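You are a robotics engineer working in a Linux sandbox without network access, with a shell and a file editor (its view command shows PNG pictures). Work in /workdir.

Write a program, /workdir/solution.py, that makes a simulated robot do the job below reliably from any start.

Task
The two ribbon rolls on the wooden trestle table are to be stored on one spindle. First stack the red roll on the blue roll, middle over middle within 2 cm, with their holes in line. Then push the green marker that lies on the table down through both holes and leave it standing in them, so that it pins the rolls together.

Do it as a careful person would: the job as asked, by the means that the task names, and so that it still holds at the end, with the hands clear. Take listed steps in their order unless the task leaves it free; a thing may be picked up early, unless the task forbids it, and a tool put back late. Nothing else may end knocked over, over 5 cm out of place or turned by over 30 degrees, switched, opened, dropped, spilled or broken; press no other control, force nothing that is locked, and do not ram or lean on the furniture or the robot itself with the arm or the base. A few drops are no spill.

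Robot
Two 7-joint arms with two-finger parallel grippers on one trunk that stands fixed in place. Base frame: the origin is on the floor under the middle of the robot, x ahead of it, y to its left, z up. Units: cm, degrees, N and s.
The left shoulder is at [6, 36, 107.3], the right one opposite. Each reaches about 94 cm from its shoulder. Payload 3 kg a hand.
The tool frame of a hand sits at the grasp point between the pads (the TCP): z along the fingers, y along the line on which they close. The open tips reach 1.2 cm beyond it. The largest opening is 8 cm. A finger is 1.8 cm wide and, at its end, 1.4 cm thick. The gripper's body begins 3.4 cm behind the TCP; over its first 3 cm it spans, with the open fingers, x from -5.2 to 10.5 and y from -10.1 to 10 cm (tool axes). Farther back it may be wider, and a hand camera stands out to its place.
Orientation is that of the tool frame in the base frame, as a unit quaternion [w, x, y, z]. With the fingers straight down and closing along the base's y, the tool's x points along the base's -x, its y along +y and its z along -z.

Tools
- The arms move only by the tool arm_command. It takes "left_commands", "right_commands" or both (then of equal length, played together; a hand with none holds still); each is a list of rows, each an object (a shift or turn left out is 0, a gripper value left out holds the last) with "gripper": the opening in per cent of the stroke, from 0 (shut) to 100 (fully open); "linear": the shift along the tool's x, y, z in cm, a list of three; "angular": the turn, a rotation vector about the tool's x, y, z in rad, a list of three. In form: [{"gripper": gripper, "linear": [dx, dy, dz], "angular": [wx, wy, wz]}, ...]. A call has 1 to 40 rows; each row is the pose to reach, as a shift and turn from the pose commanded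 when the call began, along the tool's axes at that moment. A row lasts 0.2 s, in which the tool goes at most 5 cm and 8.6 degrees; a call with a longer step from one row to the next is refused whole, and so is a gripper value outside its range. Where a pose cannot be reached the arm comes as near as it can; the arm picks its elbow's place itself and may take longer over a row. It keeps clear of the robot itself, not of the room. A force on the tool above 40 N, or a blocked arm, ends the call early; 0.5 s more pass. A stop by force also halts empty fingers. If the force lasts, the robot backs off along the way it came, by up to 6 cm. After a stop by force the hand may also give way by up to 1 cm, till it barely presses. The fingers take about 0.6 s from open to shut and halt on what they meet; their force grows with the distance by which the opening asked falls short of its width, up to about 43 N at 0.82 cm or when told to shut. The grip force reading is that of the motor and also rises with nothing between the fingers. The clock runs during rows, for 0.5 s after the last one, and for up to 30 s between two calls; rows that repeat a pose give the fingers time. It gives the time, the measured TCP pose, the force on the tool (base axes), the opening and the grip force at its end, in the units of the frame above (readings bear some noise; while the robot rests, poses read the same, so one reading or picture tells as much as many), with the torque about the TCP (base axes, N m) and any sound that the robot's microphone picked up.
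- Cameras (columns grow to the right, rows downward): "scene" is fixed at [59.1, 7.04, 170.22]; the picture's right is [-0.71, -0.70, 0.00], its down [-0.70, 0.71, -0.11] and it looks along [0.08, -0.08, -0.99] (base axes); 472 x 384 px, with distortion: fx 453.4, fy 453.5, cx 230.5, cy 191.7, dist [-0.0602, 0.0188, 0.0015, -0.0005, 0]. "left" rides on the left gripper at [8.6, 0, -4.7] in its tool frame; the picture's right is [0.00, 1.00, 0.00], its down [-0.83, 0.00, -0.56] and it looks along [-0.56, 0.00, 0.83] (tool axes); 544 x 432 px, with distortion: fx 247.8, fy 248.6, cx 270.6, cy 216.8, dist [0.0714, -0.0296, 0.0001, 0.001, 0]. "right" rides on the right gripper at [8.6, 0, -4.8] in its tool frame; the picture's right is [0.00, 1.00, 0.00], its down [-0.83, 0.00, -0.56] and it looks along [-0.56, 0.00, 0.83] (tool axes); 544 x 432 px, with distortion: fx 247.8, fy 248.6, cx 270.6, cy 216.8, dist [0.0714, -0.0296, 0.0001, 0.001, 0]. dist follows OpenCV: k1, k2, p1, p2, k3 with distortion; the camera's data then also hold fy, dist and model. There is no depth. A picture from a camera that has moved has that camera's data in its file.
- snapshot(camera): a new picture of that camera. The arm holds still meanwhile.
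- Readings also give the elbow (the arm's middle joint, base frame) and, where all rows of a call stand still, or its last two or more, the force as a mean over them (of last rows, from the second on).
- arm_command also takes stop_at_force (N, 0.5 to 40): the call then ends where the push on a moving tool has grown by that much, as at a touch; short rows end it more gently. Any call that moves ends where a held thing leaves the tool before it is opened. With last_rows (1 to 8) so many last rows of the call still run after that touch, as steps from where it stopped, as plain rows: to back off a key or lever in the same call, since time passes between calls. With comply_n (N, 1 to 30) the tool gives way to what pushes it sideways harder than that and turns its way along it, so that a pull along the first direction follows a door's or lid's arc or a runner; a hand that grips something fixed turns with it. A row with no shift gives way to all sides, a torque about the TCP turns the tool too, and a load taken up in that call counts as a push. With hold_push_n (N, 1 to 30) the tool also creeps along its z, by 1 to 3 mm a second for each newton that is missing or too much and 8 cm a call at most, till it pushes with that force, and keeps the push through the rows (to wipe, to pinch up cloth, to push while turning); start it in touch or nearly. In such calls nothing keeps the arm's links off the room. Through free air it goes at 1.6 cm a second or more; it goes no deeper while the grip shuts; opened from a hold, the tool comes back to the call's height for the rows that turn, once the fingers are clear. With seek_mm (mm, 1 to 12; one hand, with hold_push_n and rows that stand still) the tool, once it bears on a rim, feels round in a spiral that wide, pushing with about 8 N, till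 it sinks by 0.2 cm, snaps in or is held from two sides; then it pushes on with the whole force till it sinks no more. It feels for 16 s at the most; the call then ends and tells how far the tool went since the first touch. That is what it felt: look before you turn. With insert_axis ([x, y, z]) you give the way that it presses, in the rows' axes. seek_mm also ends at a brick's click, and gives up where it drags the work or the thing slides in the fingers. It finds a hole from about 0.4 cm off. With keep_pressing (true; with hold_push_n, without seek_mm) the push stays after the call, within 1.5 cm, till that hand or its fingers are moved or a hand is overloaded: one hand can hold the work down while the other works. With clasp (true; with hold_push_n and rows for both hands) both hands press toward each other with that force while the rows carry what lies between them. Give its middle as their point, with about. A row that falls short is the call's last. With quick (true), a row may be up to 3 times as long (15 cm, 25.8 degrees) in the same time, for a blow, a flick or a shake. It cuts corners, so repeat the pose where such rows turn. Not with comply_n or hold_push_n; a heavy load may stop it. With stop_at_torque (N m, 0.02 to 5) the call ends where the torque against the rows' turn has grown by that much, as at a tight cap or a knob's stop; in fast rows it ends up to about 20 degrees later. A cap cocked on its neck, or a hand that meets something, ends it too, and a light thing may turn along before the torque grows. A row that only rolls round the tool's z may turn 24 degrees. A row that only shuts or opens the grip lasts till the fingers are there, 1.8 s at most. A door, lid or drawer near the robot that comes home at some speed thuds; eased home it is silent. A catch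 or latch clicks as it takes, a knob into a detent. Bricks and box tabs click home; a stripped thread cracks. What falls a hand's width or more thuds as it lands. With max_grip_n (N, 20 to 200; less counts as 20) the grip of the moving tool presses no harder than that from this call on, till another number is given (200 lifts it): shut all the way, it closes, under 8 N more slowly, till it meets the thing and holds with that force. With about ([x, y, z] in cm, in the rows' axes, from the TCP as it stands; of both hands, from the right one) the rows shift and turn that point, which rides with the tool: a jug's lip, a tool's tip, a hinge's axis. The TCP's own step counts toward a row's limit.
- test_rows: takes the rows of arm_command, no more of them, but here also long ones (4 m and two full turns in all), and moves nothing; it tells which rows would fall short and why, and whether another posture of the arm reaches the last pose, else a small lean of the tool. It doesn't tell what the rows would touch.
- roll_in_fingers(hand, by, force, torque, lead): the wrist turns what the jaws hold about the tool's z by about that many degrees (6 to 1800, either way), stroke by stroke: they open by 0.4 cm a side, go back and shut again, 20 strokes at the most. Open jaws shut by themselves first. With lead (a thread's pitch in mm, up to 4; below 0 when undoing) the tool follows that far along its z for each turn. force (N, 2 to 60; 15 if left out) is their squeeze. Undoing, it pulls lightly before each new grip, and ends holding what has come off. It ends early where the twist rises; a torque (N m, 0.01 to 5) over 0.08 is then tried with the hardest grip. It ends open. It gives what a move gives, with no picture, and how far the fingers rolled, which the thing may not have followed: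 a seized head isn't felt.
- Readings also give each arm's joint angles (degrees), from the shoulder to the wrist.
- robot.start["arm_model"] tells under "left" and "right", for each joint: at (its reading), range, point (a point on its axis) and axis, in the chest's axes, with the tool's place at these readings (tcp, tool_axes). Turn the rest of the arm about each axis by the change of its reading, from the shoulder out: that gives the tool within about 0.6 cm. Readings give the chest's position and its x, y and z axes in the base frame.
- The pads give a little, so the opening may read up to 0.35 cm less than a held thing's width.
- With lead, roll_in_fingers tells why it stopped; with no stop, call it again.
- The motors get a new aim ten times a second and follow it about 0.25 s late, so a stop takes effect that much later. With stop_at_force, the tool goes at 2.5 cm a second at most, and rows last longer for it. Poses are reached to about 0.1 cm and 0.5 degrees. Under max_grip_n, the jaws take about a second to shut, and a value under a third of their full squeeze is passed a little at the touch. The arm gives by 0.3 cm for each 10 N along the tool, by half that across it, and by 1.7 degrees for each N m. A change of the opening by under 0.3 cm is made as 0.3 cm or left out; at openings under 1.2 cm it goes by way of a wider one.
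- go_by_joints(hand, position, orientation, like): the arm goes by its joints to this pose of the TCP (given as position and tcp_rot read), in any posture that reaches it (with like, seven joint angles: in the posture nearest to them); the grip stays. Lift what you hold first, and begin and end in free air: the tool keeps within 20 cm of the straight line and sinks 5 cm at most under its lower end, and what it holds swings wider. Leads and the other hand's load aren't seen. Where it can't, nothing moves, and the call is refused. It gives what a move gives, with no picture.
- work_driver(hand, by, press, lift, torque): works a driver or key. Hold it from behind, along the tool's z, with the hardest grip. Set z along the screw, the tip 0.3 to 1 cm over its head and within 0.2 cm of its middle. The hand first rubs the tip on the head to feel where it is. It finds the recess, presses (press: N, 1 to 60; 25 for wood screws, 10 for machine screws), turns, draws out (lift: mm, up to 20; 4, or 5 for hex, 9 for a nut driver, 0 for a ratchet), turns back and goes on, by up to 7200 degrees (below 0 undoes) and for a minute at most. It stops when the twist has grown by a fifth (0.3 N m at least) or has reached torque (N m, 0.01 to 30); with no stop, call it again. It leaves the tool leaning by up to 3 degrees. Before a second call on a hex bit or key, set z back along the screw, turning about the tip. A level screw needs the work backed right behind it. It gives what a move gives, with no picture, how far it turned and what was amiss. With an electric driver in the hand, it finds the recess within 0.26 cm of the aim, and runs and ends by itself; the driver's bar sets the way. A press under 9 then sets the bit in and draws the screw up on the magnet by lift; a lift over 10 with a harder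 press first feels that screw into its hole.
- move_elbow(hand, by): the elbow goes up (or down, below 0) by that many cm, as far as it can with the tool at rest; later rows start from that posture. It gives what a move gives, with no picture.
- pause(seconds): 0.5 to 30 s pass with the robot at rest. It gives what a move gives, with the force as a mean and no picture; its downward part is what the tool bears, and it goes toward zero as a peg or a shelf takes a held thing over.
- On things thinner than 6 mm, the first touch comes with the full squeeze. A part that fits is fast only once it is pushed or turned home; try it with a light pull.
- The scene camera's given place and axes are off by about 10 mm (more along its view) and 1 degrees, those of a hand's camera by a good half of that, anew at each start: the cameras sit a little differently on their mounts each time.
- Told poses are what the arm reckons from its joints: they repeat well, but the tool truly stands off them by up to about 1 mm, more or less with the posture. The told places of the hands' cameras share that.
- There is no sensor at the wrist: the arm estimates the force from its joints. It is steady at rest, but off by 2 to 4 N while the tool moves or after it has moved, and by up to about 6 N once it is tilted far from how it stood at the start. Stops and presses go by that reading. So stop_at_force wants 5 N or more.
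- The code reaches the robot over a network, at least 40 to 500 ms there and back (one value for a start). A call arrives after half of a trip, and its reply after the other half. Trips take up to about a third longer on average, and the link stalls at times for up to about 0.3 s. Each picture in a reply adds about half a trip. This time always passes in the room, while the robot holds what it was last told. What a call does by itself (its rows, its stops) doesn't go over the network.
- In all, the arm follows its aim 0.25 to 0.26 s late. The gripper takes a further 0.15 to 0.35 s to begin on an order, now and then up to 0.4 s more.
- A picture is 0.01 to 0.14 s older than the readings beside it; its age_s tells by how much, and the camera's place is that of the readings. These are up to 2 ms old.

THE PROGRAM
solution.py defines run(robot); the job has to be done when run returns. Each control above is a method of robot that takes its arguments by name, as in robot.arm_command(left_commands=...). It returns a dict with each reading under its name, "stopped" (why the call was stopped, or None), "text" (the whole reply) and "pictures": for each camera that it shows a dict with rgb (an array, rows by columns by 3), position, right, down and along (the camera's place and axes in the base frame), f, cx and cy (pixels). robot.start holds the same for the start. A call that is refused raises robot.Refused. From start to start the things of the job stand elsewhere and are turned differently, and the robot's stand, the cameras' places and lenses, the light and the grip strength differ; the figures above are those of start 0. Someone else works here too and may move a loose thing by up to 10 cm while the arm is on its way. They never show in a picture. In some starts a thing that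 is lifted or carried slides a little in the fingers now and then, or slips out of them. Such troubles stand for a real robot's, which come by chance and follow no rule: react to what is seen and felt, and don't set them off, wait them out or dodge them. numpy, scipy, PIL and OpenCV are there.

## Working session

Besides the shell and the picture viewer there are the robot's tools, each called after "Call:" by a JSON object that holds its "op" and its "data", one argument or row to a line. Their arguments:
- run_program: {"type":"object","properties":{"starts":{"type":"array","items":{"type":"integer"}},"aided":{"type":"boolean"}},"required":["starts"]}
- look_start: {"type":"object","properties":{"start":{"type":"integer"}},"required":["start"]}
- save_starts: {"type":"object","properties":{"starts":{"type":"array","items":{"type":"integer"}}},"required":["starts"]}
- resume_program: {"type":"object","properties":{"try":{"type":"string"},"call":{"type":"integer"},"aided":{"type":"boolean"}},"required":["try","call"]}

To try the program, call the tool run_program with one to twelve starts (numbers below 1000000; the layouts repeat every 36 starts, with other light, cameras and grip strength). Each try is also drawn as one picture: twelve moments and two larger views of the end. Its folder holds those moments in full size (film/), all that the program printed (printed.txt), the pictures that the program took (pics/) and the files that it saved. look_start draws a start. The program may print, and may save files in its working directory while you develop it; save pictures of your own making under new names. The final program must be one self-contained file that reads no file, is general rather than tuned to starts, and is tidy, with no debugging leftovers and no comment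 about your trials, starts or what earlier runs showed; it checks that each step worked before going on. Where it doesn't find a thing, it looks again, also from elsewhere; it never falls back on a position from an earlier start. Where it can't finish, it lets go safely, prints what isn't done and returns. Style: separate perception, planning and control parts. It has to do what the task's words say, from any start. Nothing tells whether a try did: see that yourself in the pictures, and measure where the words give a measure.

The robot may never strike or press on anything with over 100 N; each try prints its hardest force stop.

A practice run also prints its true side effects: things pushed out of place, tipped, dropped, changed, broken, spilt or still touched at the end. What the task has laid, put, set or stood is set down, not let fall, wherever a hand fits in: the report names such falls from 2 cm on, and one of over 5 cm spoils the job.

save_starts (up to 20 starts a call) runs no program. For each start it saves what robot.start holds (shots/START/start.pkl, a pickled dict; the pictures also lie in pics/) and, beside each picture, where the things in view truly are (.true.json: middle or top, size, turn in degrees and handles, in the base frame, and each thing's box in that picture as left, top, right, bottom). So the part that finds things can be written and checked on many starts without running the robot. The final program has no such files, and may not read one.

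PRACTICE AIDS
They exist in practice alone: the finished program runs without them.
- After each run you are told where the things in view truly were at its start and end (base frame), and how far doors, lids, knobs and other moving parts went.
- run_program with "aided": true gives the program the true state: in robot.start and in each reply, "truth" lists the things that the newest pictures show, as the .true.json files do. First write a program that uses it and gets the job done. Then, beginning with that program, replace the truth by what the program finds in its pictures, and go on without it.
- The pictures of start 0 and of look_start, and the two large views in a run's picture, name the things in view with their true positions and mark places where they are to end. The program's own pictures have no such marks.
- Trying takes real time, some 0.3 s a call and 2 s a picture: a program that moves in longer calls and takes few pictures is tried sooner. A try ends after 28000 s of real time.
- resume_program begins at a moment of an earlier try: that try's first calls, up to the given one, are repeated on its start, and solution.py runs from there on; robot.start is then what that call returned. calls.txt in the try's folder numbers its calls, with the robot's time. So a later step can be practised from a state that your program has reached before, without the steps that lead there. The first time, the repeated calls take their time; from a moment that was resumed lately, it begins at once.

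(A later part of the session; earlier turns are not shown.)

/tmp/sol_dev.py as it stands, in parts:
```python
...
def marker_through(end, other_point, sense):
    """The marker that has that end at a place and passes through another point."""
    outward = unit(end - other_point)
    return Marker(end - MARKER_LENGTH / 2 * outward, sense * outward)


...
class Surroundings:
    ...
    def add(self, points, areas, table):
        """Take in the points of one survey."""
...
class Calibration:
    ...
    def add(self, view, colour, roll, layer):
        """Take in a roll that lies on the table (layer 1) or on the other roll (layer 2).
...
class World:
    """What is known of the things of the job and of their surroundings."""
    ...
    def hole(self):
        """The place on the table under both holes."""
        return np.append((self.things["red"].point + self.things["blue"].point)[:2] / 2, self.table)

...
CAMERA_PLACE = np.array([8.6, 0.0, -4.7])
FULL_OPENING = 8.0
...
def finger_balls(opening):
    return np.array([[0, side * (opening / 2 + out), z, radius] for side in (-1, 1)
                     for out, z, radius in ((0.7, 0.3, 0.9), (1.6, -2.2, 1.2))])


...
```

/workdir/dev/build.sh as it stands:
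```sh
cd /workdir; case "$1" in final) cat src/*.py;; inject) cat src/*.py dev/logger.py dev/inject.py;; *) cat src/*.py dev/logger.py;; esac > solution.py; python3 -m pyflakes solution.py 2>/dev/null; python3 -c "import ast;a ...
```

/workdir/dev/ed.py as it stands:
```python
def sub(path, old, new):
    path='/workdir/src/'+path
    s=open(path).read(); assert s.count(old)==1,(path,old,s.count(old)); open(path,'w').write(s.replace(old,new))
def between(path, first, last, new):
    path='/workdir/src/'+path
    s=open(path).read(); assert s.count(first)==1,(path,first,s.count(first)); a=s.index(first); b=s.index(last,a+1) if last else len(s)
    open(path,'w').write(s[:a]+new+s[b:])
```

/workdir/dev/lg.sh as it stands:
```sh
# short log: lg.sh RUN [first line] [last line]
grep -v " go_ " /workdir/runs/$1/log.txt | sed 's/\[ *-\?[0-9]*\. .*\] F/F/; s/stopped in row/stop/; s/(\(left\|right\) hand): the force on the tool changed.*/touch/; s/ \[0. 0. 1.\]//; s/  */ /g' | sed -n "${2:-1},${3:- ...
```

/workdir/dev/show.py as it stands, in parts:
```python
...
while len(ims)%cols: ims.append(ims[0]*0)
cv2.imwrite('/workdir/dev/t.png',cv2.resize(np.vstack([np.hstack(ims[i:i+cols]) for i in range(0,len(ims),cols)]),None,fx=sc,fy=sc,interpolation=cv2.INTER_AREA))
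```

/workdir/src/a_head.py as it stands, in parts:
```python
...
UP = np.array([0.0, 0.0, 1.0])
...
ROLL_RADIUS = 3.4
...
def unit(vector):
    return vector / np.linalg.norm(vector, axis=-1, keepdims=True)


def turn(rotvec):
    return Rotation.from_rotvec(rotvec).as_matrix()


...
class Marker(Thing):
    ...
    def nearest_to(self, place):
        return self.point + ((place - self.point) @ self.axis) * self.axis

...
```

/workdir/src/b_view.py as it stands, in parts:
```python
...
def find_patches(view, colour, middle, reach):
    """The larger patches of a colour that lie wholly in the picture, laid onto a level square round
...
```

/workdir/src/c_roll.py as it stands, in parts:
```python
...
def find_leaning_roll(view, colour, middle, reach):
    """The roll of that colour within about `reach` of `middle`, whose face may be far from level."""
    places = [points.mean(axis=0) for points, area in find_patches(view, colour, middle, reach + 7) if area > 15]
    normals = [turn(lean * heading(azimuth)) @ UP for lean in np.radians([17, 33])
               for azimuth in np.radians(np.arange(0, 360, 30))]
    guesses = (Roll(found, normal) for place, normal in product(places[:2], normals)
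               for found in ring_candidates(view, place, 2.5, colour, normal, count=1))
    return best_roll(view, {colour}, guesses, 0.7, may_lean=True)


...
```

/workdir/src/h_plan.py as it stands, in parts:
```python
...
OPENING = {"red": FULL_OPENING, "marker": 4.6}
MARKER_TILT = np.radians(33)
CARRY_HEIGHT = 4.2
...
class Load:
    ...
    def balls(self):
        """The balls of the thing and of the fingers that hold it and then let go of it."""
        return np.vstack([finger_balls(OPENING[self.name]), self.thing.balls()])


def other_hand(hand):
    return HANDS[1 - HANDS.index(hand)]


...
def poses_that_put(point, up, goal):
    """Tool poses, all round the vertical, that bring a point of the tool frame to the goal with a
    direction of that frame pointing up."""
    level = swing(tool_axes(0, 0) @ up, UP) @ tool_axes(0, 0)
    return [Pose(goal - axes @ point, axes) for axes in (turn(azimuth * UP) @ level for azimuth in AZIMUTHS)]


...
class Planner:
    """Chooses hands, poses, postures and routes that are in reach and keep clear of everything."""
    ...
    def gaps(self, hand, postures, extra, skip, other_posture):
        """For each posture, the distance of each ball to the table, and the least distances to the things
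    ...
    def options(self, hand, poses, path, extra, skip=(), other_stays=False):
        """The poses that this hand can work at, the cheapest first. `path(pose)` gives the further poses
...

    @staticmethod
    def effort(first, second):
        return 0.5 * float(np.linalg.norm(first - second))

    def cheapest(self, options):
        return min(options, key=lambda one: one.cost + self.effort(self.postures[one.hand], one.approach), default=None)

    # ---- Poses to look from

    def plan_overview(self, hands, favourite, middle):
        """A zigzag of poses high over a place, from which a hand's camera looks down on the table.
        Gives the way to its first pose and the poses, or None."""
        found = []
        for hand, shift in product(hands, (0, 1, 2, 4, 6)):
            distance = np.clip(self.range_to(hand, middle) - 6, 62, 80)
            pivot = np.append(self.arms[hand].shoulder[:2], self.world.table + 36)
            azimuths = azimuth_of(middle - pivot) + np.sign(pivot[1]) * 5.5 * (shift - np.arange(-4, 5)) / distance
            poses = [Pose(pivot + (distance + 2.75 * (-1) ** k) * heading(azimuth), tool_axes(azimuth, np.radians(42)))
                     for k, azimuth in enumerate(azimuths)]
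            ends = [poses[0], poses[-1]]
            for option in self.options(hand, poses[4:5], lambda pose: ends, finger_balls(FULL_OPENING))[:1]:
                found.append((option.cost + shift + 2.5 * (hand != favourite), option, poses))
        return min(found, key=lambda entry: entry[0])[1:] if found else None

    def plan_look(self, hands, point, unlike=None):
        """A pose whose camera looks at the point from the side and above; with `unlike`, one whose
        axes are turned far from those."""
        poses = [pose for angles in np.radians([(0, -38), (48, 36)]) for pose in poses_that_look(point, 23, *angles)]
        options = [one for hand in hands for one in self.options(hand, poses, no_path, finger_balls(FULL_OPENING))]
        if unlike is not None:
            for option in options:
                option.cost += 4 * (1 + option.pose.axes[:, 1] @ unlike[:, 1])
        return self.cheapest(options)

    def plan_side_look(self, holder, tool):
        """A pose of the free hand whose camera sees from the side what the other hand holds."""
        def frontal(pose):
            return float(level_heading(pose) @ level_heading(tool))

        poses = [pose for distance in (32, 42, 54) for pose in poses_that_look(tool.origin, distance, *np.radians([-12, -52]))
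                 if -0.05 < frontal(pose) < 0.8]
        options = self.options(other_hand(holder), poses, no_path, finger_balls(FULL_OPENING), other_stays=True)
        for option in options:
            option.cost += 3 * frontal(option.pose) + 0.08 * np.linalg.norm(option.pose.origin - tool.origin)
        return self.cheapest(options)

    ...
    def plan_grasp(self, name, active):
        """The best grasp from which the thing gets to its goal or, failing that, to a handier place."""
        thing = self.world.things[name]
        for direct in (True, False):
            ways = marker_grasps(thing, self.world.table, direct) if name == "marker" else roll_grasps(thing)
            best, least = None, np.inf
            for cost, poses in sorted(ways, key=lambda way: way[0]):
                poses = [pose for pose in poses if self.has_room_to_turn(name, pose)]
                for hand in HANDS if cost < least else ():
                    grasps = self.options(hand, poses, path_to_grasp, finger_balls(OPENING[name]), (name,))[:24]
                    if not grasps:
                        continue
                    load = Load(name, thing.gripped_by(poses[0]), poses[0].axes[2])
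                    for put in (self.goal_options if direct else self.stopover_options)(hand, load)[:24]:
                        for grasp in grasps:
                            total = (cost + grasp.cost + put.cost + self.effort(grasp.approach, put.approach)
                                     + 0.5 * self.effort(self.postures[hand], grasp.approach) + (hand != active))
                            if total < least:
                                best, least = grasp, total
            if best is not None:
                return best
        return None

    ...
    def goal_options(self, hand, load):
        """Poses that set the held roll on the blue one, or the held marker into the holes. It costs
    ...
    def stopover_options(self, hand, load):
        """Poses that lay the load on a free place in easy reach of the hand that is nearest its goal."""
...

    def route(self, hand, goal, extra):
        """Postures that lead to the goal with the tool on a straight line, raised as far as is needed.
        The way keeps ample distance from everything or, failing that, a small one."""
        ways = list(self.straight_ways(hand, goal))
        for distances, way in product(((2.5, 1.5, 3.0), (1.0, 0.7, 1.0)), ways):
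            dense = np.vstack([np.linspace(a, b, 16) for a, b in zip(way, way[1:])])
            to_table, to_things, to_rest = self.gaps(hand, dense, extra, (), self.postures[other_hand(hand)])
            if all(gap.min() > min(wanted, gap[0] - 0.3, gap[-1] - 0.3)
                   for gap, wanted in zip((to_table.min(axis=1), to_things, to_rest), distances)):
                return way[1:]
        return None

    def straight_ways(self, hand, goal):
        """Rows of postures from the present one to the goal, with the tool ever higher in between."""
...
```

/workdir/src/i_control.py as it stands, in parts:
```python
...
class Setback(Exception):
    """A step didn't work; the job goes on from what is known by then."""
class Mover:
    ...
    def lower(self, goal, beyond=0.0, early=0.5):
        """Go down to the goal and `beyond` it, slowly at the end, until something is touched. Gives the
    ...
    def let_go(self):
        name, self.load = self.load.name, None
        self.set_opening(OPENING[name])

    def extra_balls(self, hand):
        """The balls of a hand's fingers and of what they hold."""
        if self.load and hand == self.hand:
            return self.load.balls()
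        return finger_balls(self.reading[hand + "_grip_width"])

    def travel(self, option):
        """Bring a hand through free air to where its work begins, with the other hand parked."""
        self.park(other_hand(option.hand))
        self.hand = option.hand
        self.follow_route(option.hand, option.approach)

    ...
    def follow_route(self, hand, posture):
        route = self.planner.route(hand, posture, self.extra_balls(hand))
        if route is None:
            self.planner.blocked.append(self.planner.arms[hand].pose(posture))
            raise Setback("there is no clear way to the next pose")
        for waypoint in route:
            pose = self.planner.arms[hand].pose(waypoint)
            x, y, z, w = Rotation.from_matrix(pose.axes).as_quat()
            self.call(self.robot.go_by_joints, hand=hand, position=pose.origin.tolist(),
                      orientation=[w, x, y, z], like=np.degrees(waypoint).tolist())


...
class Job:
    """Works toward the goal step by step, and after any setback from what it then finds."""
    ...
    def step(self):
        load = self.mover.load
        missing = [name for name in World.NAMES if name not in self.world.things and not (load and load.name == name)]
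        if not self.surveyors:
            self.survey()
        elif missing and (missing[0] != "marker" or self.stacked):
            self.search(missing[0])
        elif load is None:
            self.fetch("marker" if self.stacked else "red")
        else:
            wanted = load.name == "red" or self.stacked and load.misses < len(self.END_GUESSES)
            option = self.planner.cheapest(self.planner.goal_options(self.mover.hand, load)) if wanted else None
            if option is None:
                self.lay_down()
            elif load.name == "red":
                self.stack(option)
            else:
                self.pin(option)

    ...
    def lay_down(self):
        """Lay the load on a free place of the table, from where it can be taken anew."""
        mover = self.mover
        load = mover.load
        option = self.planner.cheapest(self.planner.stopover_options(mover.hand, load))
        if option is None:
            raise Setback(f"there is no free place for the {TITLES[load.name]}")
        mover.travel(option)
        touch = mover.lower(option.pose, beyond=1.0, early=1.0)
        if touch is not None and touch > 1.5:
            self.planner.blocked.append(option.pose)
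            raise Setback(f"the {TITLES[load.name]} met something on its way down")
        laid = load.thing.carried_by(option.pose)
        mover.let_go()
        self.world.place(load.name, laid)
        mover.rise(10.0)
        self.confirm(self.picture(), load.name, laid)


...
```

```bash
cd /workdir; for s in 12 19 20 21; do echo == $s; sh dev/lg.sh 009_start$s | grep -v "search -> \|find_standing\| arm " | awk '/find_leaning_roll/{f=1} f{print; if(++n>'$([ $s = 20 ] && echo 60 || echo 13)')exit}' | cut -c1-140; done
```

```text
== 12
 find_leaning_roll red 30 -> Roll([ 80.41 -10.7 79.54] [-0.42 -0.25 0.87]) 
 sight right red 30 -> Roll([ 80.41 -10.7 79.54] [-0.42 -0.25 0.87]) 
 search red -> None 
 plan_grasp red right -> Option(right [ 80.67 -10.51 79.27] z[ 0.07 -0.11 -0.99] q[ 21. 57. -2. 56. -6. 65. -20.] c0.0) 
137 snap right [([81.0, -10.4, 78.6], 100.0, 29), ([85.7, -7.7, 77.2], -6.0, 0), ([63.4, -2.2, 76.7], 47.0, 0)]
 find_leaning_roll red 2.50 -> Roll([ 80.46 -10.63 79.57] [-0.43 -0.21 0.88]) 
 sight right red -> Roll([ 80.46 -10.63 79.57] [-0.43 -0.21 0.88]) 
139 snap right [([81.0, -10.4, 78.6], 100.0, 29), ([85.7, -7.7, 77.2], -6.0, 0), ([63.4, -2.2, 76.7], 47.0, 0)]
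 find_leaning_roll red 2.50 -> Roll([ 80.5 -10.64 79.6 ] [-0.42 -0.24 0.87]) 
 sight right red -> Roll([ 80.5 -10.64 79.6 ] [-0.42 -0.24 0.87]) 
 lower -> None 
143 snap right [([80.9, -10.4, 78.6], 100.0, 29), ([85.7, -7.7, 77.2], -6.0, 0), ([63.4, -2.2, 76.7], 47.0, 0)]
 find_held_roll Roll([ 80.46 -10.59 79.59] [-0.42 -0.24 0.87]) -> Roll([ 80.45 -10.61 79.63] [-0.41 -0.24 0.88]) 
 fetch red -> None 
== 19
 find_leaning_roll red 30 -> Roll([71.62 -4.19 79.62] [ 0.44 -0.18 0.88]) 
 sight left red 30 -> Roll([71.62 -4.19 79.62] [ 0.44 -0.18 0.88]) 
 search red -> None 
 plan_grasp red left -> Option(left [71.31 -4.09 79.34] z[ 0.05 0.05 -1. ] q[ 33. 51. -1. 67. -4. 61. -162.] c0.0) 
55 snap left [([71.1, -3.9, 78.5], -48.0, 28), ([66.2, -1.4, 77.2], -43.0, 0), ([82.3, -10.4, 76.7], 156.0, 0)]
 find_leaning_roll red 2.50 -> Roll([71.59 -4.2 79.62] [ 0.42 -0.2 0.89]) 
 sight left red -> Roll([71.59 -4.2 79.62] [ 0.42 -0.2 0.89]) 
57 snap left [([71.1, -3.9, 78.5], -48.0, 28), ([66.2, -1.4, 77.2], -43.0, 0), ([82.3, -10.4, 76.7], 156.0, 0)]
 find_leaning_roll red 2.50 -> Roll([71.6 -4.19 79.65] [ 0.44 -0.18 0.88]) 
 sight left red -> Roll([71.6 -4.19 79.65] [ 0.44 -0.18 0.88]) 
 lower -> None 
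61 snap left [([71.1, -3.9, 78.5], -48.0, 28), ([66.2, -1.4, 77.2], -43.0, 0), ([82.3, -10.4, 76.7], 156.0, 0)]
 find_held_roll Roll([71.61 -4.17 79.65] [ 0.44 -0.18 0.88]) -> Roll([71.57 -4.23 79.65] [ 0.44 -0.18 0.88]) 
 fetch red -> None [1.3s]
== 20
 find_leaning_roll red 30 -> Roll([61.87 13.06 79.65] [-0.25 -0.38 0.89]) 
 sight left red 30 -> Roll([61.87 13.06 79.65] [-0.25 -0.38 0.89]) 
 search red -> None 
 plan_grasp red left -> Option(left [61.94 13.08 79.23] z[ 0.31 0.77 -0.55] q[ 45. 34. -10. 105. -53. 71. -35.] c0.3) [1.0s]
52 snap left [([62.1, 13.5, 78.6], 18.0, 27), ([64.2, 18.6, 77.2], -9.0, 0), ([59.9, -3.5, 76.7], 60.0, 0)]
 find_leaning_roll red 2.50 -> Roll([61.85 13.05 79.63] [-0.23 -0.38 0.89]) 
 sight left red -> Roll([61.85 13.05 79.63] [-0.23 -0.38 0.89]) 
54 snap left [([62.1, 13.5, 78.6], 18.0, 27), ([64.2, 18.6, 77.2], -9.0, 0), ([59.9, -3.5, 76.7], 60.0, 0)]
 find_leaning_roll red 2.50 -> None 
 sight left red -> None 
 find_leaning_roll red 14 -> None 
 sight left red -> None 
 !! fetch the red roll is not where it was
56 snap left [([62.1, 13.5, 78.6], 18.0, 27), ([64.2, 18.6, 77.2], -9.0, 0), ([59.9, -3.5, 76.7], 60.0, 0)]
 find_leaning_roll red 30 -> Roll([61.84 13. 79.61] [-0.23 -0.38 0.89]) 
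 sight left red 30 -> Roll([61.84 13. 79.61] [-0.23 -0.38 0.89]) 
 search red -> None 
 plan_grasp red left -> Option(left [61.9 13.02 79.19] z[ 0.3 0.77 -0.56] q[ 44. 34. -9. 104. -52. 71. -36.] c0.3) [1.1s]
58 snap left [([62.1, 13.5, 78.6], 18.0, 27), ([64.2, 18.6, 77.2], -9.0, 0), ([59.9, -3.5, 76.7], 60.0, 0)]
 find_leaning_roll red 2.50 -> Roll([61.84 13.04 79.6 ] [-0.23 -0.38 0.89]) 
 sight left red -> Roll([61.84 13.04 79.6 ] [-0.23 -0.38 0.89]) 
60 snap left [([62.1, 13.5, 78.6], 18.0, 27), ([64.2, 18.6, 77.2], -9.0, 0), ([59.9, -3.5, 76.7], 60.0, 0)]
 find_leaning_roll red 2.50 -> None 
 sight left red -> None 
 find_leaning_roll red 14 -> None 
 sight left red -> None 
 !! fetch the red roll is not where it was
62 snap left [([62.1, 13.5, 78.6], 18.0, 27), ([64.2, 18.6, 77.2], -9.0, 0), ([59.9, -3.5, 76.7], 60.0, 0)]
 find_leaning_roll red 30 -> Roll([61.84 13.03 79.64] [-0.23 -0.38 0.89]) 
 sight left red 30 -> Roll([61.84 13.03 79.64] [-0.23 -0.38 0.89]) 
 search red -> None 
 plan_grasp red left -> Option(left [61.9 13.05 79.22] z[ 0.3 0.77 -0.56] q[ 44. 34. -9. 105. -52. 71. -36.] c0.3) [1.1s]
64 snap left [([62.1, 13.5, 78.6], 18.0, 27), ([64.2, 18.6, 77.2], -9.0, 0), ([59.9, -3.5, 76.7], 60.0, 0)]
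 find_leaning_roll red 2.50 -> Roll([61.87 13.01 79.67] [-0.24 -0.38 0.89]) 
 sight left red -> Roll([61.87 13.01 79.67] [-0.24 -0.38 0.89]) 
66 snap left [([62.1, 13.5, 78.6], 18.0, 27), ([64.2, 18.6, 77.2], -9.0, 0), ([59.9, -3.5, 76.7], 60.0, 0)]
 find_leaning_roll red 2.50 -> Roll([61.84 13.03 79.65] [-0.23 -0.38 0.89]) 
 sight left red -> Roll([61.84 13.03 79.65] [-0.23 -0.38 0.89]) 
 lower -> None 
70 snap left [([62.1, 13.5, 78.6], 18.0, 27), ([64.2, 18.6, 77.2], -9.0, 0), ([59.9, -3.5, 76.7], 60.0, 0)]
 find_held_roll Roll([61.82 13.04 79.64] [-0.23 -0.38 0.89]) -> Roll([61.81 13.04 79.67] [-0.23 -0.38 0.9 ]) 
 fetch red -> None [1.3s]
73 snap left [([60.6, 12.5, 81.4], 6.0, 0), ([64.2, 18.6, 77.2], -9.0, 0), ([59.9, -3.5, 76.7], 60.0, 0)]
 sight left blue -> Roll([64.21 18.54 78.39]) 
 find_held_roll Roll([60.64 12.5 82.61] [ 0. -0. 1.]) -> Roll([60.62 12.43 82.61] [ 0. -0. 1.]) 
75 snap left [([64.3, 18.6, 80.8], 6.0, 0), ([64.2, 18.6, 77.2], -9.0, 0), ([59.9, -3.5, 76.7], 60.0, 0)]
 find_held_roll Roll([64.29 18.56 81.97] [-0. 0. 1.]) -> Roll([64.27 18.56 81.99] [-0.01 -0. 1. ]) 
 lower -> 0.02 
80 snap left [([64.3, 18.4, 79.6], 6.0, 0), ([64.2, 18.6, 77.2], -9.0, 0), ([59.9, -3.5, 76.7], 60.0, 0)]
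 sight left red -> Roll([64.24 18.44 80.79]) 
 find_lower_roll Roll([64.24 18.44 80.79]) -> Roll([64.25 18.58 78.39] [0. 0. 1.]) 
 stack Option(left [64.11 18.37 80.43] z[ 0.25 0.44 -0.86] q[ 35. 32. -6. 114. -43. 42. -56.] c0.2) -> None 
 plan_grasp marker left -> Option(left [58.42 -2.63 77.58] z[ 0.47 -0.27 -0.84] q[ 47. 29. -10. 126. 5. -7. -175.] c0.3) 
84 snap left [([64.3, 18.4, 79.6], 6.0, 0), ([64.2, 18.6, 77.2], -9.0, 0), ([59.9, -3.5, 76.7], 60.0, 0)]
 sight left marker -> Marker([59.84 -3.39 76.7 ] [ 0.86 -0.51 0. ]) 
86 snap left [([64.3, 18.4, 79.6], 6.0, 0), ([64.2, 18.6, 77.2], -9.0, 0), ([59.9, -3.5, 76.7], 60.0, 0)]
 sight left marker -> Marker([59.81 -3.39 76.7 ] [ 0.86 -0.5 -0. ]) 
 lower -> -0.06 
91 snap left [([64.3, 18.4, 79.6], 6.0, 0), ([64.2, 18.6, 77.2], -9.0, 0), ([59.9, -3.5, 76.7], 60.0, 0)]
 find_held_marker Marker([59.81 -3.38 76.7 ] [ 0.86 -0.5 -0. ]) 1 -> Marker([60.04 -3.51 76.7 ] [ 0.86 -0.5 -0. ]) 
 fetch marker -> None [1.2s]
== 21
 find_leaning_roll red 30 -> Roll([65.08 -8.31 79.69] [ 0.46 -0.02 0.89]) 
 sight left red 30 -> Roll([65.08 -8.31 79.69] [ 0.46 -0.02 0.89]) 
 search red -> None 
 plan_grasp red left -> Option(left [64.76 -8.26 79.4 ] z[ 0.02 -0.11 -0.99] q[ 35. 42. 1. 85. 5. 49. -160.] c1.6) [1.2s]
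53 snap left [([64.5, -8.3, 78.6], -118.0, 28), ([59.1, -9.1, 77.2], 155.0, 0), ([82.6, -7.1, 76.7], -18.0, 0)]
 find_leaning_roll red 2.50 -> Roll([65.1 -8.3 79.69] [0.46 0. 0.89]) 
 sight left red -> Roll([65.1 -8.3 79.69] [0.46 0. 0.89]) 
55 snap left [([64.5, -8.3, 78.6], -118.0, 28), ([59.1, -9.1, 77.2], 155.0, 0), ([82.6, -7.1, 76.7], -18.0, 0)]
 find_leaning_roll red 2.50 -> Roll([65.11 -8.3 79.73] [ 0.47 -0.01 0.88]) 
 sight left red -> Roll([65.11 -8.3 79.73] [ 0.47 -0.01 0.88]) 
 lower -> None 
59 snap left [([64.5, -8.3, 78.6], -118.0, 28), ([59.1, -9.1, 77.2], 155.0, 0), ([82.6, -7.1, 76.7], -18.0, 0)]
 find_held_roll Roll([65.1 -8.34 79.74] [ 0.47 -0.01 0.88]) -> Roll([65.09 -8.32 79.74] [ 0.47 -0.02 0.88]) 
 fetch red -> None [1.6s]
```

View /workdir/runs/009_start20/film.png

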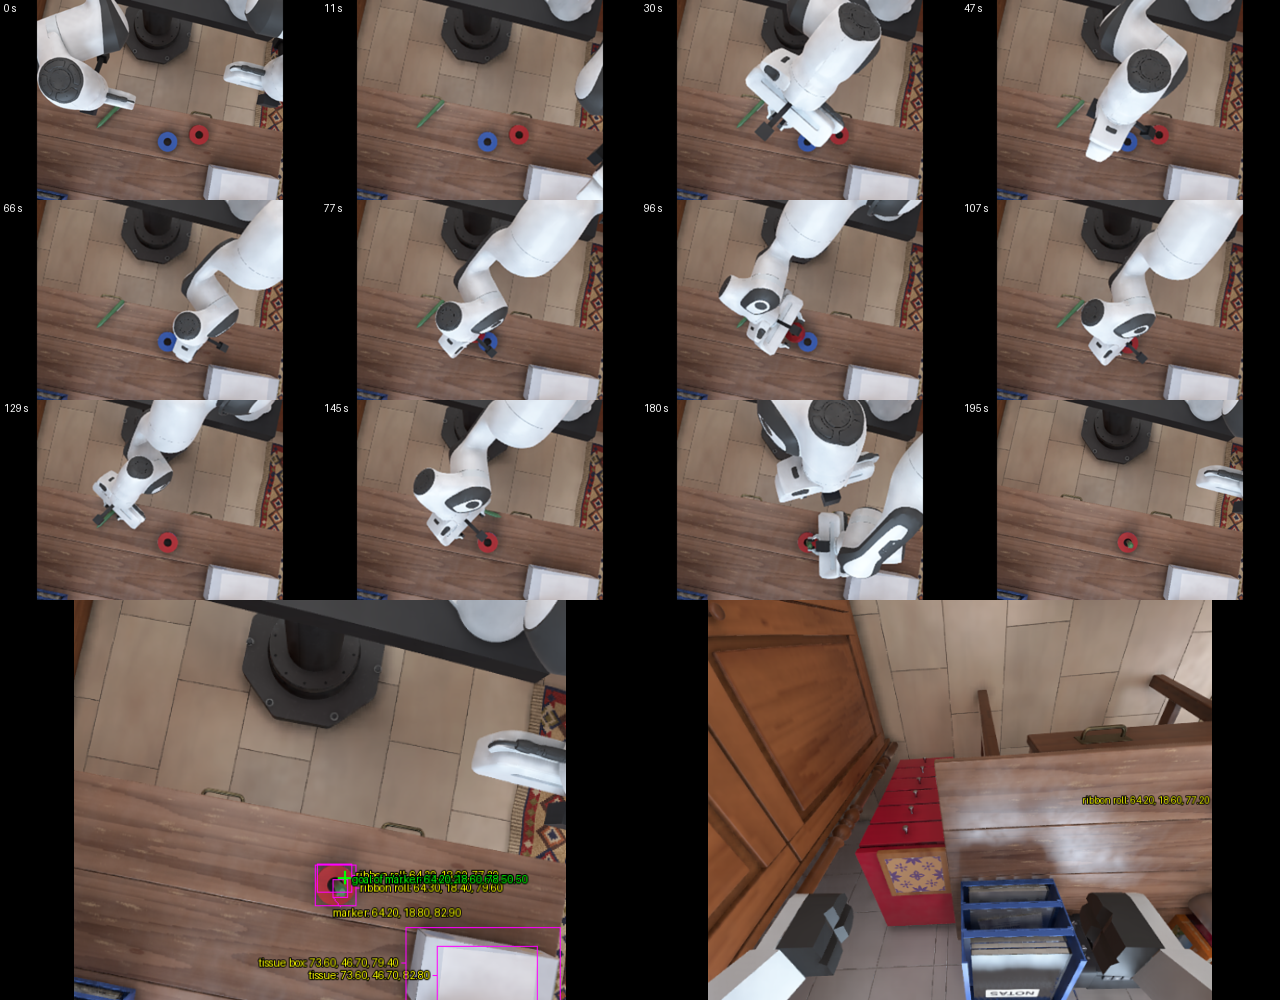

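```bash
cd /workdir; sh dev/lg.sh 009_start20 | grep -v "find_standing" | awk '/fetch marker ->/{f=1} f' | sed 's/(\[64.3, 18.4.*-9.0, 0), //' | awk '/search -> Marker/{s=$NF" "s; next} {print $0, s; s=""}' | cut -c1-150 | head -60; grep -n -B12 -A6 "calibrate there\|stack there\|survey there\|lay_down there\|fetch there" runs/009_start12/log.txt | grep -v " sight\|search -> M" | cut -c1-170 | head -30
```

```text
 fetch marker -> None [1.2s] 
95 arm l 140.4 [59.52, 11.59, 82.87] F [-2.0, 2.4, -0.2] w 1.32  
96 arm l 142.1 [59.52, 11.59, 82.87] F [-1.9, 2.5, -0.4] w 4.62  
97 arm l 143.3 [59.49, 11.51, 84.98] F [-0.7, 3.6, -1.7] w 4.62  
98 arm l 144.9 [59.49, 11.47, 85.01] F [-0.7, 3.2, -1.9] w 8.0  
99 snap left [([54.0, 14.6, 76.7], -6.0, 120)] 
 sight left marker 30 -> Marker([53.97 14.56 76.7 ] [0.1 0.99 0. ])  0.16 0.12 
 search marker -> None  
 plan_grasp marker left -> Option(left [53.8 12.97 77.59] z[ 0.06 0.54 -0.84] q[ 39. 22. -6. 119. -31. 59. -41.] c0.5)  
101 arm l 148.6 [53.83, 12.98, 87.61] F [-0.5, 1.5, -1.3] w 4.6  
102 snap left [([54.0, 14.6, 76.7], -6.0, 120)] 
 sight left marker -> Marker([54.06 14.58 76.7 ] [ 0.1 1. -0. ])  0.12 0.11 
103 arm l 150.5 [53.83, 13.0, 80.81] F [-0.2, 1.7, -0.8] w 4.6  
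104 snap left [([54.0, 14.6, 76.7], -6.0, 120)] 
 sight left marker -> Marker([54.05 14.52 76.7 ] [ 0.1 1. -0. ])  0.00 0.00 
105 arm l 154.9 [53.9, 12.93, 77.5] F [-0.1, 1.5, -0.3] w 4.6 stop 17 touch 
 lower -> -0.09  
106 arm l 155.9 [53.91, 12.94, 77.61] F [-0.1, 2.0, -1.0] w 4.6  
107 arm l 157.6 [53.92, 12.94, 77.61] F [0.2, 1.8, -1.0] w 1.5  
108 arm l 158.4 [53.92, 12.94, 77.61] F [0.1, 1.9, -1.0] w 1.5  
109 snap left [([54.1, 14.6, 76.7], -5.0, 120)] 
 find_held_marker Marker([54.07 14.52 76.7 ] [0.09 1. 0. ]) 1 -> Marker([54.1 14.82 76.7 ] [ 0.1 1. -0. ])  0.86 
110 arm l 160.1 [53.94, 12.95, 81.74] F [-0.5, 2.7, -0.6] w 1.5  
 fetch marker -> None  
113 snap left [([63.0, 23.2, 91.5], -32.0, 88)] 
 sight left red -> Roll([64.23 18.4 80.81])  
 find_lower_roll Roll([64.23 18.4 80.81]) -> None  
 find_held_marker Marker([62.97 23.37 91.22] [-0. 0.01 -1. ]) 1 -> Marker([62.98 23.28 91.39] [ 0. -0.05 -1. ])  0.89 
 plan_side_look left -> Option(right [ 49.03 16.33 110.01] z[ 0.18 0.1 -0.98] q[52. 16. -0. 97. -5. 57. 24.] c2.6)  
118 snap right [([63.0, 23.3, 91.4], -32.0, 88)] 
 find_marker_from_side Marker([62.92 23.35 91.36] [ 0. -0.06 -1. ]) 1 -> Marker([62.98 23.15 91.29] [ 0. -0.05 -1. ])  0.73 
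119 arm l 173.0 [63.96, 19.5, 90.68] F [-3.9, 0.4, 3.1] w 1.48  
120 snap left [([64.2, 18.6, 89.0], -33.0, 90)] 
 sight left red -> Roll([64.23 18.43 80.8 ])  
 find_lower_roll Roll([64.23 18.43 80.8 ]) -> None  
 find_held_marker Marker([64.25 18.42 88.83] [-0. 0. -1.]) 1 -> Marker([64.25 18.42 88.81] [ 0. 0. -1.])  0.89 
121 arm l 179.6 [64.02, 19.54, 84.57] F [-3.0, -0.3, 1.6] w 1.48 stop 28 touch 
 lower -> -0.20  
122 arm l 181.5 [64.0, 19.63, 84.58] F [-3.2, -0.4, 1.9] w 4.58  
123 arm l 183.3 [62.03, 26.68, 89.86] F [-2.0, -0.3, 2.6] w 4.58  
124 snap left [([64.2, 18.8, 82.9], -32.0, 90)] 
 sight left red -> Roll([64.23 18.42 80.79])  
 find_lower_roll Roll([64.23 18.42 80.79]) -> Roll([64.22 18.64 78.39] [0. 0. 1.])  
 sight left marker 14 -> Marker([64.13 19. 82.89] [-0. 0. -1.])  0.78 0.87 
 pin Option(left [64.01 19.39 84.78] z[ 0.21 -0.81 -0.55] q[ -4. 17. 4. 125. 78. 55. -134.] c0.8) -> None  
calib 75.9904332422971 [ 0.24 0.33 0.81 0. -0.01 0. -0.25 0.35 1.28 -0.01 -0.01 0. ] 
258-150 snap right [([79.1, -9.4, 81.3], -109.0, 0), ([85.7, -7.7, 77.2], -6.0, 0), ([63.4, -2.2, 76.7], 47.0, 0)]
260-    find_held_roll Roll([79.02 -9.43 82.56] [0. 0. 1.]) -> Roll([79.06 -9.44 82.5 ] [ 0.01 -0.    1.  ]) 
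261-151 arm r 279.8 [85.33, -7.81, 81.45] [  20.   63.   -0.   68.   -5.   19. -171.] F [-1.1, -0.5, 0.8] w 6.62 
262-152 arm r 281.1 [85.52, -7.65, 81.6] [  20.   64.   -0.   67.   -5.   19. -171.] F [0.5, -0.5, 0.4] w 6.62 
263-153 snap right [([85.9, -7.6, 80.9], -109.0, 0), ([85.7, -7.7, 77.2], -6.0, 0), ([63.4, -2.2, 76.7], 47.0, 0)]
264-    find_held_roll Roll([85.77 -7.61 81.99] [ 0. -0.  1.]) -> Roll([85.84 -7.55 82.04] [-0. -0.  1.]) 
265-154 arm r 282.9 [85.38, -7.83, 81.28] [  20.   64.   -0.   68.   -6.   19. -171.] F [0.5, -0.1, 1.6] w 6.62 
266-155 arm r 285.9 [85.41, -7.75, 80.37] [  20.   65.   -0.   66.   -6.   19. -170.] F [0.0, -1.2, 2.3] w 6.62 stopped in row 10 (right hand): the force on the tool chan
267-    lower -> 0.08 
268-156 arm r 287.8 [85.41, -7.75, 80.36] [  20.   65.   -0.   66.   -6.   19. -170.] F [-0.1, -0.9, 1.9] w 7.99 
269-157 arm r 289.7 [85.39, -7.83, 87.35] [  19.   56.    1.   71.   -7.   22. -170.] F [1.3, -0.4, -0.1] w 7.99 
270:   !! stack there is no clear way to the next pose
271-    plan_grasp marker right -> Option(right [65.85 -4.38 77.53] z[-0.5   0.21 -0.84] q[18. 52.  5. 68. 19. 85. 39.] c1.0) [1.1s]
272-158 go_ r 292.3 [85.37, -7.83, 97.41] [  18.   47.    3.   72.   -8.   31. -171.] F [0.4, -0.9, 0.4] w 7.99 
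273-159 go_ r 294.6 [80.44, -6.95, 97.39] [  20.   44.    1.   72.    1.   49. -118.] F [1.1, -0.9, 1.4] w 7.99 
274-160 go_ r 297.0 [75.62, -6.08, 97.46] [ 19.  43.   4.  69.   7.  66. -64.] F [0.9, -0.2, 1.4] w 7.99 
275-161 go_ r 299.3 [70.67, -5.25, 97.5] [ 19.  44.   4.  67.  14.  80. -11.] F [0.9, -0.8, 0.3] w 7.99 
276-162 go_ r 301.6 [65.81, -4.33, 97.52] [19. 45.  2. 64. 21. 94. 42.] F [1.1, -1.1, 0.1] w 7.99 
```

```bash
cd /workdir/dev; cat > /tmp/e5.py <<'E'
import sys; sys.path.insert(0,'/workdir/dev')
from ed import *
sub('c_roll.py','''    places = [points.mean(axis=0) for points, area in find_patches(view, colour, middle, reach + 7) if area > 15]
''','''    patches = find_patches(view, colour, middle, reach + 7) if reach > ROLL_RADIUS else []
    places = [points.mean(axis=0) for points, area in patches if 15 < area < 90] or [middle]
''')
sub('c_roll.py','product(places[:2], normals)','product(places, normals)')
between('h_plan.py','        ways = list(self.straight_ways(hand, goal))','        return None','''        for distances in ((2.5, 1.5, 3.0), (1.0, 0.7, 1.0)):
            for way in self.straight_ways(hand, goal):
                dense = np.vstack([np.linspace(a, b, 16) for a, b in zip(way, way[1:])])
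                to_table, to_things, to_rest = self.gaps(hand, dense, extra, (), other_posture)
                if all(gap.min() > min(wanted, gap[0] - 0.3, gap[-1] - 0.3)
                       for gap, wanted in zip((to_table.min(axis=1), to_things, to_rest), distances)):
                    return way[1:]
''')
sub('h_plan.py','def route(self, hand, goal, extra):','def route(self, hand, goal, extra, other_posture):')
sub('i_control.py','self.planner.route(hand, posture, self.extra_balls(hand))','self.planner.route(hand, posture, self.extra_balls(hand), self.planner.postures[other_hand(hand)])')
between('h_plan.py','    def cheapest(self','    # ---- Poses to look from','''    def cheapest(self, options, extra, other_stays=False):
        """The cheapest of the options to which there is a clear way, or None."""
        others = self.postures if other_stays else self.parking
        ranked = sorted(options, key=lambda one: one.cost + self.effort(self.postures[one.hand], one.approach))
        return next((one for one in ranked[:12]
                     if self.route(one.hand, one.approach, extra, others[other_hand(one.hand)]) is not None), None)

''')
sub('h_plan.py','''unlike[:, 1])
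        return self.cheapest(options)''','''unlike[:, 1])
        return self.cheapest(options, OPEN_FINGERS)''')
sub('h_plan.py','''tool.origin)
        return self.cheapest(options)''','''tool.origin)
        return self.cheapest(options, OPEN_FINGERS, other_stays=True)''')
s=open('/workdir/src/h_plan.py').read().replace('finger_balls(FULL_OPENING)','OPEN_FINGERS').replace('MARKER_TILT = np.radians(33)','OPEN_FINGERS = finger_balls(FULL_OPENING)\nMARKER_TILT = np.radians(33)'); open('/workdir/src/h_plan.py','w').write(s)
sub('i_control.py','''            option = self.planner.cheapest(self.planner.goal_options(self.mover.hand, load)) if wanted else None
''','''            options = self.planner.goal_options(self.mover.hand, load) if wanted else []
            option = self.planner.cheapest(options, load.balls())
''')
sub('i_control.py','self.planner.cheapest(self.planner.stopover_options(mover.hand, load))','self.planner.cheapest(self.planner.stopover_options(mover.hand, load), load.balls())')
E
python3 /tmp/e5.py
cat > inject.py <<'E'


# ---- development only: put things down badly once, to practise the recovery
_rng = np.random.default_rng()
_once = set()
_pin0 = Job.pin
def _bad_pin(self, option):
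    m, load, w = self.mover, self.mover.load, self.world
    if 'marker' in _once:
        if 'belief' not in _once:
            _once.add('belief'); Planner.plan_side_look = lambda *a: None
            end, pinch = load.thing.end(load.sense), load.thing.nearest_to(np.zeros(3))
            if _rng.random() < 0.5:
                a = _rng.uniform(8, 20); end = pinch + turn(np.radians([0, a, 0])) @ (end - pinch)
            else:
                a = _rng.choice([-1.2, 1.0]); end = end + a * unit(end - CAMERA_PLACE)
            load.thing = marker_through(end, pinch, load.sense)
            raise Setback(f'DEV belief off by {a:.1f}')
        return _pin0(self, option)
    _once.add('marker')
    up = unit(load.up - (load.up @ load.thing.axis) * load.thing.axis)
    slope = np.radians(_rng.uniform(26, 34)); a = load.sense * load.thing.axis
    up = np.cos(slope) * up + np.sin(slope) * a
    foot = load.thing.end(-load.sense); run = (4.8 - 0.71 + 0.75 / np.cos(slope)) / np.tan(slope)
    poses = poses_that_put(foot + (run + 3.4) * unit(a - (a @ up) * up), up, w.hole() + 0.9 * UP)
    o = self.planner.cheapest(self.planner.options(m.hand, poses, path_to_lay, load.balls(), World.NAMES), load.balls())
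    m.travel(o); m.lower(o.pose); m.let_go()
    raise Setback('DEV marker leaned on the stack')
Job.pin = _bad_pin
E
sh build.sh inject
```

```text
(no output)
```

Call:
{"op": "run_program", "data": {
  "starts": [19,21,22,23,27],
  "aided": true
}}

```text
start 19: the program ran to its end; ended at 204 s after 135 calls; force stops 0; side effects: none; picture: runs/010_start19/film.png
truly, at the start (base frame, cm): ribbon roll middle [90.5, 8.4, 77.2], turned -112.0 degrees; ribbon roll middle [66.3, -1.4, 77.2], turned -43.0 degrees; marker middle [82.3, -10.4, 76.7], turned 156.0 degrees; tissue middle [83.4, 41.7, 82.8], its own corners [[78.0, 49.5, 82.8], [78.8, 33.5, 82.8], [88.8, 34.0, 82.8], [88.0, 50.0, 82.8]], 100% lying open; tissue box middle [83.4, 41.7, 79.4], turned -91.0 degrees
truly, at the end (base frame, cm): ribbon roll middle [66.3, -1.4, 79.6], turned -37.0 degrees; ribbon roll middle [66.3, -1.4, 77.2], turned -44.0 degrees; marker middle [90.6, -15.8, 76.7], turned 155.0 degrees
truly, parts that move: cassette radio rewind key slides from 0 (shut) to 4 (open) mm: -0 at the start, -0 to -0 on the way, -0 at the end; cassette radio play key slides from 0 (shut) to 4 (open) mm: -0 at the start, -0 to -0 on the way, -0 at the end; cassette radio forward key slides from 0 (shut) to 4 (open) mm: -0 at the start, -0 to -0 on the way, -0 at the end; cassette radio stop key slides from 0 (shut) to 4 (open) mm: -0 at the start, -0 to -0 on the way, -0 at the end; trestle table drawer slides from 0 (shut) to 336 (open) mm: 0 at the start, 0 to 0 on the way, 0 at the end; cassette radio cassette door turns from 0 (shut) to 48 (open) degrees: 0 at the start, 0 to 0 on the way, 0 at the end; cassette radio tuning dial turns from 0 (shut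) to 270 (open) degrees: 40 at the start, 40 to 40 on the way, 40 at the end; cassette radio eject key slides from 0 (shut) to 4 (open) mm: -0 at the start, -0 to -0 on the way, -0 at the end
Setback: the marker is not where it was.
Setback: no grasp of the marker is in reach and clear.
Setback: no grasp of the marker is in reach and clear.
Setback: no grasp of the marker is in reach and clear.
Setback: no grasp of the marker is in reach and clear.
Setback: no grasp of the marker is in reach and clear.
Setback: no grasp of the marker is in reach and clear.
Setback: no grasp of the marker is in reach and clear.
Setback: no grasp of the marker is in reach and clear.
Setback: no grasp of the marker is in reach and clear.
Setback: no grasp of the marker is in reach and clear.
Setback: no grasp of the marker is in reach and clear.
Setback: no grasp of the marker is in reach and clear.
Setback: no grasp of the marker is in reach and clear.
Setback: no grasp of the marker is in reach and clear.
Setback: no grasp of the marker is in reach and clear.
Setback: no grasp of the marker is in reach and clear.
Setback: no grasp of the marker is in reach and clear.
Setback: no grasp of the marker is in reach and clear.
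Setback: no grasp of the marker is in reach and clear.
Not done: the rolls are stacked, but the marker doesn't stand in them.

start 21: the program crashed; ended at 141 s after 94 calls; force stops 0; side effects: marker n6 is still touched; picture: runs/010_start21/film.png
truly, at the start (base frame, cm): ribbon roll middle [61.2, 15.7, 77.2], turned -115.0 degrees; ribbon roll middle [59.2, -9.1, 77.2], turned 156.0 degrees; marker middle [82.6, -7.1, 76.7], turned -18.0 degrees; tissue middle [71.7, 44.1, 82.8], its own corners [[65.5, 51.1, 82.8], [68.1, 35.3, 82.8], [78.0, 37.0, 82.8], [75.4, 52.8, 82.8]], 100% lying open; tissue box middle [71.7, 44.1, 79.4], turned -85.0 degrees; duct tape roll middle [85.6, 41.4, 88.8], turned 5.0 degrees; webcam middle [84.1, 51.0, 88.6], turned -55.0 degrees; cable box middle [85.1, 45.8, 81.6], turned -85.0 degrees; wooden box middle [85.1, 45.8, 81.7], turned -85.0 degrees; trestle table drawer middle [70.7, 8.0, 65.8], slid to 0.0 (shut 0.0, open 33.6); ballpoint pen middle [96.3, 31.1, 83.4], turned 9.0 degrees; ballpoint pen middle [97.6, 34.1, 83.4], turned 6.0 degrees; marker middle [98.7, 32.3, 83.3], turned 9.0 degrees
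truly, at the end (base frame, cm): ribbon roll middle [59.3, -9.1, 79.6], turned -115.0 degrees; ribbon roll middle [59.2, -9.1, 77.2], turned 156.0 degrees; marker middle [84.4, -7.9, 80.8], turned -39.0 degrees; letter middle [102.3, -23.8, 83.7], turned -75.0 degrees; cassette radio volume dial middle [107.2, -5.0, 80.0], turned to 0.0 degrees (shut 0.0, open 240.0); trestle table drawer middle [70.7, 8.0, 65.8], slid to 0.0 (shut 0.0, open 33.6); folder middle [108.0, -23.8, 83.1], turned -85.0 degrees; folder middle [108.0, -23.8, 78.3], turned -85.0 degrees; folder middle [108.0, -23.8, 77.0], turned -85.0 degrees; folder middle [108.0, -23.8, 90.1], turned -84.0 degrees; folder middle [108.0, -23.8, 91.7], turned -85.0 degrees; letter tray middle [108.3, -23.8, 85.6], turned -85.0 degrees; letter tray middle [108.3, -23.8, 79.2], turned -85.0 degrees; folder middle [108.0, -23.8, 92.9], turned -85.0 degrees; cassette radio cassette door middle [107.6, 4.8, 81.4], turned to 0.0 degrees (shut 0.0, open 48.0); letter tray middle [108.3, -23.8, 92.0], turned -85.0 degrees
truly, parts that move: trestle table drawer slides from 0 (shut) to 336 (open) mm: 0 at the start, 0 to 0 on the way, 0 at the end; cassette radio rewind key slides from 0 (shut) to 4 (open) mm: -0 at the start, -0 to -0 on the way, -0 at the end; cassette radio play key slides from 0 (shut) to 4 (open) mm: -0 at the start, -0 to -0 on the way, -0 at the end; cassette radio forward key slides from 0 (shut) to 4 (open) mm: -0 at the start, -0 to -0 on the way, -0 at the end; cassette radio stop key slides from 0 (shut) to 4 (open) mm: -0 at the start, -0 to -0 on the way, -0 at the end; cassette radio mode switch slides from 0 (shut) to 36 (open) mm: 0 at the start, 0 to 0 on the way, 0 at the end;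 cassette radio volume dial turns from 0 (shut) to 240 (open) degrees: 0 at the start, 0 to 0 on the way, 0 at the end; cassette radio cassette door turns from 0 (shut) to 48 (open) degrees: 0 at the start, 0 to 0 on the way, 0 at the end
Traceback (most recent call last):
  File "solution.py", line 1871, in run
    try: job.run()
         ~~~~~~~^^
  File "solution.py", line 1506, in run
    self.step()
    ~~~~~~~~~^^
  File "solution.py", line 1532, in step
    self.pin(option)
    ~~~~~~~~^^^^^^^^
  File "solution.py", line 1902, in _bad_pin
    m.travel(o); m.lower(o.pose); m.let_go()
    ~~~~~~~~^^^
  File "solution.py", line 1455, in travel
    self.park(other_hand(option.hand))
                         ^^^^^^^^^^^
AttributeError: 'NoneType' object has no attribute 'hand'

start 22: the program ran to its end; ended at 200 s after 156 calls; force stops 0; side effects: none; picture: runs/010_start22/film.png
truly, at the start (base frame, cm): ribbon roll middle [58.7, 3.6, 77.2], turned -127.0 degrees; ribbon roll middle [76.2, -29.0, 77.2], turned -136.0 degrees; marker middle [64.9, -15.1, 76.7], turned -94.0 degrees; tissue middle [79.1, 29.4, 82.8], its own corners [[74.4, 37.5, 82.8], [73.9, 21.5, 82.8], [83.9, 21.2, 82.8], [84.4, 37.2, 82.8]], 100% lying open; tissue box middle [79.1, 29.4, 79.4], turned -96.0 degrees; duct tape roll middle [92.2, 24.0, 88.8], turned -6.0 degrees; webcam middle [92.7, 33.8, 88.6], turned -66.0 degrees; cable box middle [92.6, 28.5, 81.6], turned -96.0 degrees; trestle table drawer middle [71.1, -5.8, 65.8], slid to 0.0 (shut 0.0, open 33.6); wooden box middle [92.6, 28.5, 81.7], turned -96.0 degrees; letter middle [95.9, -43.2, 83.7], turned -86.0 degrees
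truly, at the end (base frame, cm): ribbon roll middle [76.3, -29.1, 79.6], turned -172.0 degrees; ribbon roll middle [76.2, -29.0, 77.2], turned -136.0 degrees; marker middle [70.5, -20.6, 76.7], turned 164.0 degrees
truly, parts that move: trestle table drawer slides from 0 (shut) to 336 (open) mm: 0 at the start, 0 to 0 on the way, 0 at the end; cassette radio tuning dial turns from 0 (shut) to 270 (open) degrees: 40 at the start, 40 to 40 on the way, 40 at the end; cassette radio eject key slides from 0 (shut) to 4 (open) mm: -0 at the start, -0 to -0 on the way, -0 at the end; cassette radio stop key slides from 0 (shut) to 4 (open) mm: -0 at the start, -0 to -0 on the way, -0 at the end; cassette radio forward key slides from 0 (shut) to 4 (open) mm: -0 at the start, -0 to -0 on the way, -0 at the end; cassette radio cassette door turns from 0 (shut) to 48 (open) degrees: 0 at the start, 0 to 0 on the way, 0 at the end; cassette radio play key slides from 0 (shut) to 4 (open) mm: -0 at the start, -0 to -0 on the way, -0 at the end; cassette radio rewind key slides from 0 (shut) to 4 (open) mm: -0 at the start, -0 to -0 on the way, -0 at the end
Setback: DEV marker leaned on the stack.
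Setback: the marker slipped out of the fingers.
Setback: the marker is not where it was.
Setback: the marker is not where it was.
Setback: the marker is not where it was.
Setback: the marker is not where it was.
Setback: the marker is not where it was.
Setback: the marker is not where it was.
Setback: the marker is not where it was.
Setback: the marker is not where it was.
Not done: the rolls are stacked, but the marker doesn't stand in them.

start 23: the program ran to its end; ended at 258 s after 186 calls; force stops 0; side effects: none; picture: runs/010_start23/film.png
truly, at the start (base frame, cm): ribbon roll middle [66.5, 26.4, 77.2], turned 127.0 degrees; ribbon roll middle [87.7, -0.8, 77.2], turned -114.0 degrees; marker middle [62.7, -0.9, 76.7], turned -81.0 degrees; tissue middle [73.3, 53.6, 82.8], its own corners [[67.0, 60.6, 82.8], [69.9, 44.8, 82.8], [79.7, 46.6, 82.8], [76.8, 62.4, 82.8]], 100% lying open; tissue box middle [73.3, 53.6, 79.4], turned -84.0 degrees; trestle table drawer middle [73.0, 17.6, 65.8], slid to 0.0 (shut 0.0, open 33.6)
truly, at the end (base frame, cm): ribbon roll middle [87.8, -0.9, 79.6], turned -158.0 degrees; ribbon roll middle [87.7, -0.8, 77.2], turned -114.0 degrees; marker middle [65.5, -7.9, 76.7], turned -82.0 degrees; tissue middle [73.3, 53.6, 82.8], its own corners [[67.0, 60.6, 82.8], [69.9, 44.8, 82.8], [79.7, 46.6, 82.8], [76.8, 62.4, 82.8]], 100% lying open
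truly, parts that move: trestle table drawer slides from 0 (shut) to 336 (open) mm: 0 at the start, 0 to 0 on the way, 0 at the end; cassette radio rewind key slides from 0 (shut) to 4 (open) mm: -0 at the start, -0 to -0 on the way, -0 at the end; cassette radio play key slides from 0 (shut) to 4 (open) mm: -0 at the start, -0 to -0 on the way, -0 at the end; cassette radio forward key slides from 0 (shut) to 4 (open) mm: -0 at the start, -0 to -0 on the way, -0 at the end; cassette radio stop key slides from 0 (shut) to 4 (open) mm: -0 at the start, -0 to -0 on the way, -0 at the end; cassette radio tuning dial turns from 0 (shut) to 270 (open) degrees: 40 at the start, 40 to 40 on the way, 40 at the end; cassette radio volume dial turns from 0 (shut) to 240 (open) degrees: 0 at the start, 0 to 0 on the way, 0 at the end; cassette radio eject key slides from 0 (shut) to 4 (open) mm: -0 at the start, -0 to -0 on the way, -0 at the end
Setback: the marker is not where it was.
Setback: the marker is not where it was.
Setback: the marker is not where it was.
Setback: the marker is not where it was.
Setback: the marker is not where it was.
Setback: the marker is not where it was.
Setback: the marker is not where it was.
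Setback: the marker is not where it was.
Setback: the marker is not where it was.
Setback: the marker is not where it was.
Setback: the marker is not where it was.
Not done: the rolls are stacked, but the marker doesn't stand in them.

start 27: the program ran to its end; ended at 341 s after 202 calls; force stops 0; side effects: none; picture: runs/010_start27/film.png
truly, at the start (base frame, cm): ribbon roll middle [63.2, 8.0, 77.2], turned 104.0 degrees; ribbon roll middle [82.3, -9.8, 77.2], turned 108.0 degrees; marker middle [70.8, -10.8, 76.7], turned 146.0 degrees; tissue middle [83.2, 33.8, 82.8], its own corners [[78.5, 42.0, 82.8], [78.0, 26.0, 82.8], [87.9, 25.7, 82.8], [88.5, 41.7, 82.8]], 100% lying open; tissue box middle [83.2, 33.8, 79.4], turned -96.0 degrees; duct tape roll middle [96.2, 28.5, 88.8], turned -6.0 degrees; trestle table drawer middle [75.1, -1.3, 65.8], slid to 0.0 (shut 0.0, open 33.6)
truly, at the end (base frame, cm): ribbon roll middle [70.6, 6.5, 77.2], turned 92.0 degrees; ribbon roll middle [82.3, -9.8, 77.2], turned 108.0 degrees; marker middle [70.8, -10.8, 76.7], turned 146.0 degrees
truly, parts that move: trestle table drawer slides from 0 (shut) to 336 (open) mm: 0 at the start, 0 to 0 on the way, 0 at the end; cassette radio cassette door turns from 0 (shut) to 48 (open) degrees: 0 at the start, 0 to 0 on the way, 0 at the end
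Not done: the rolls are not stacked, and the marker doesn't pin them.
```

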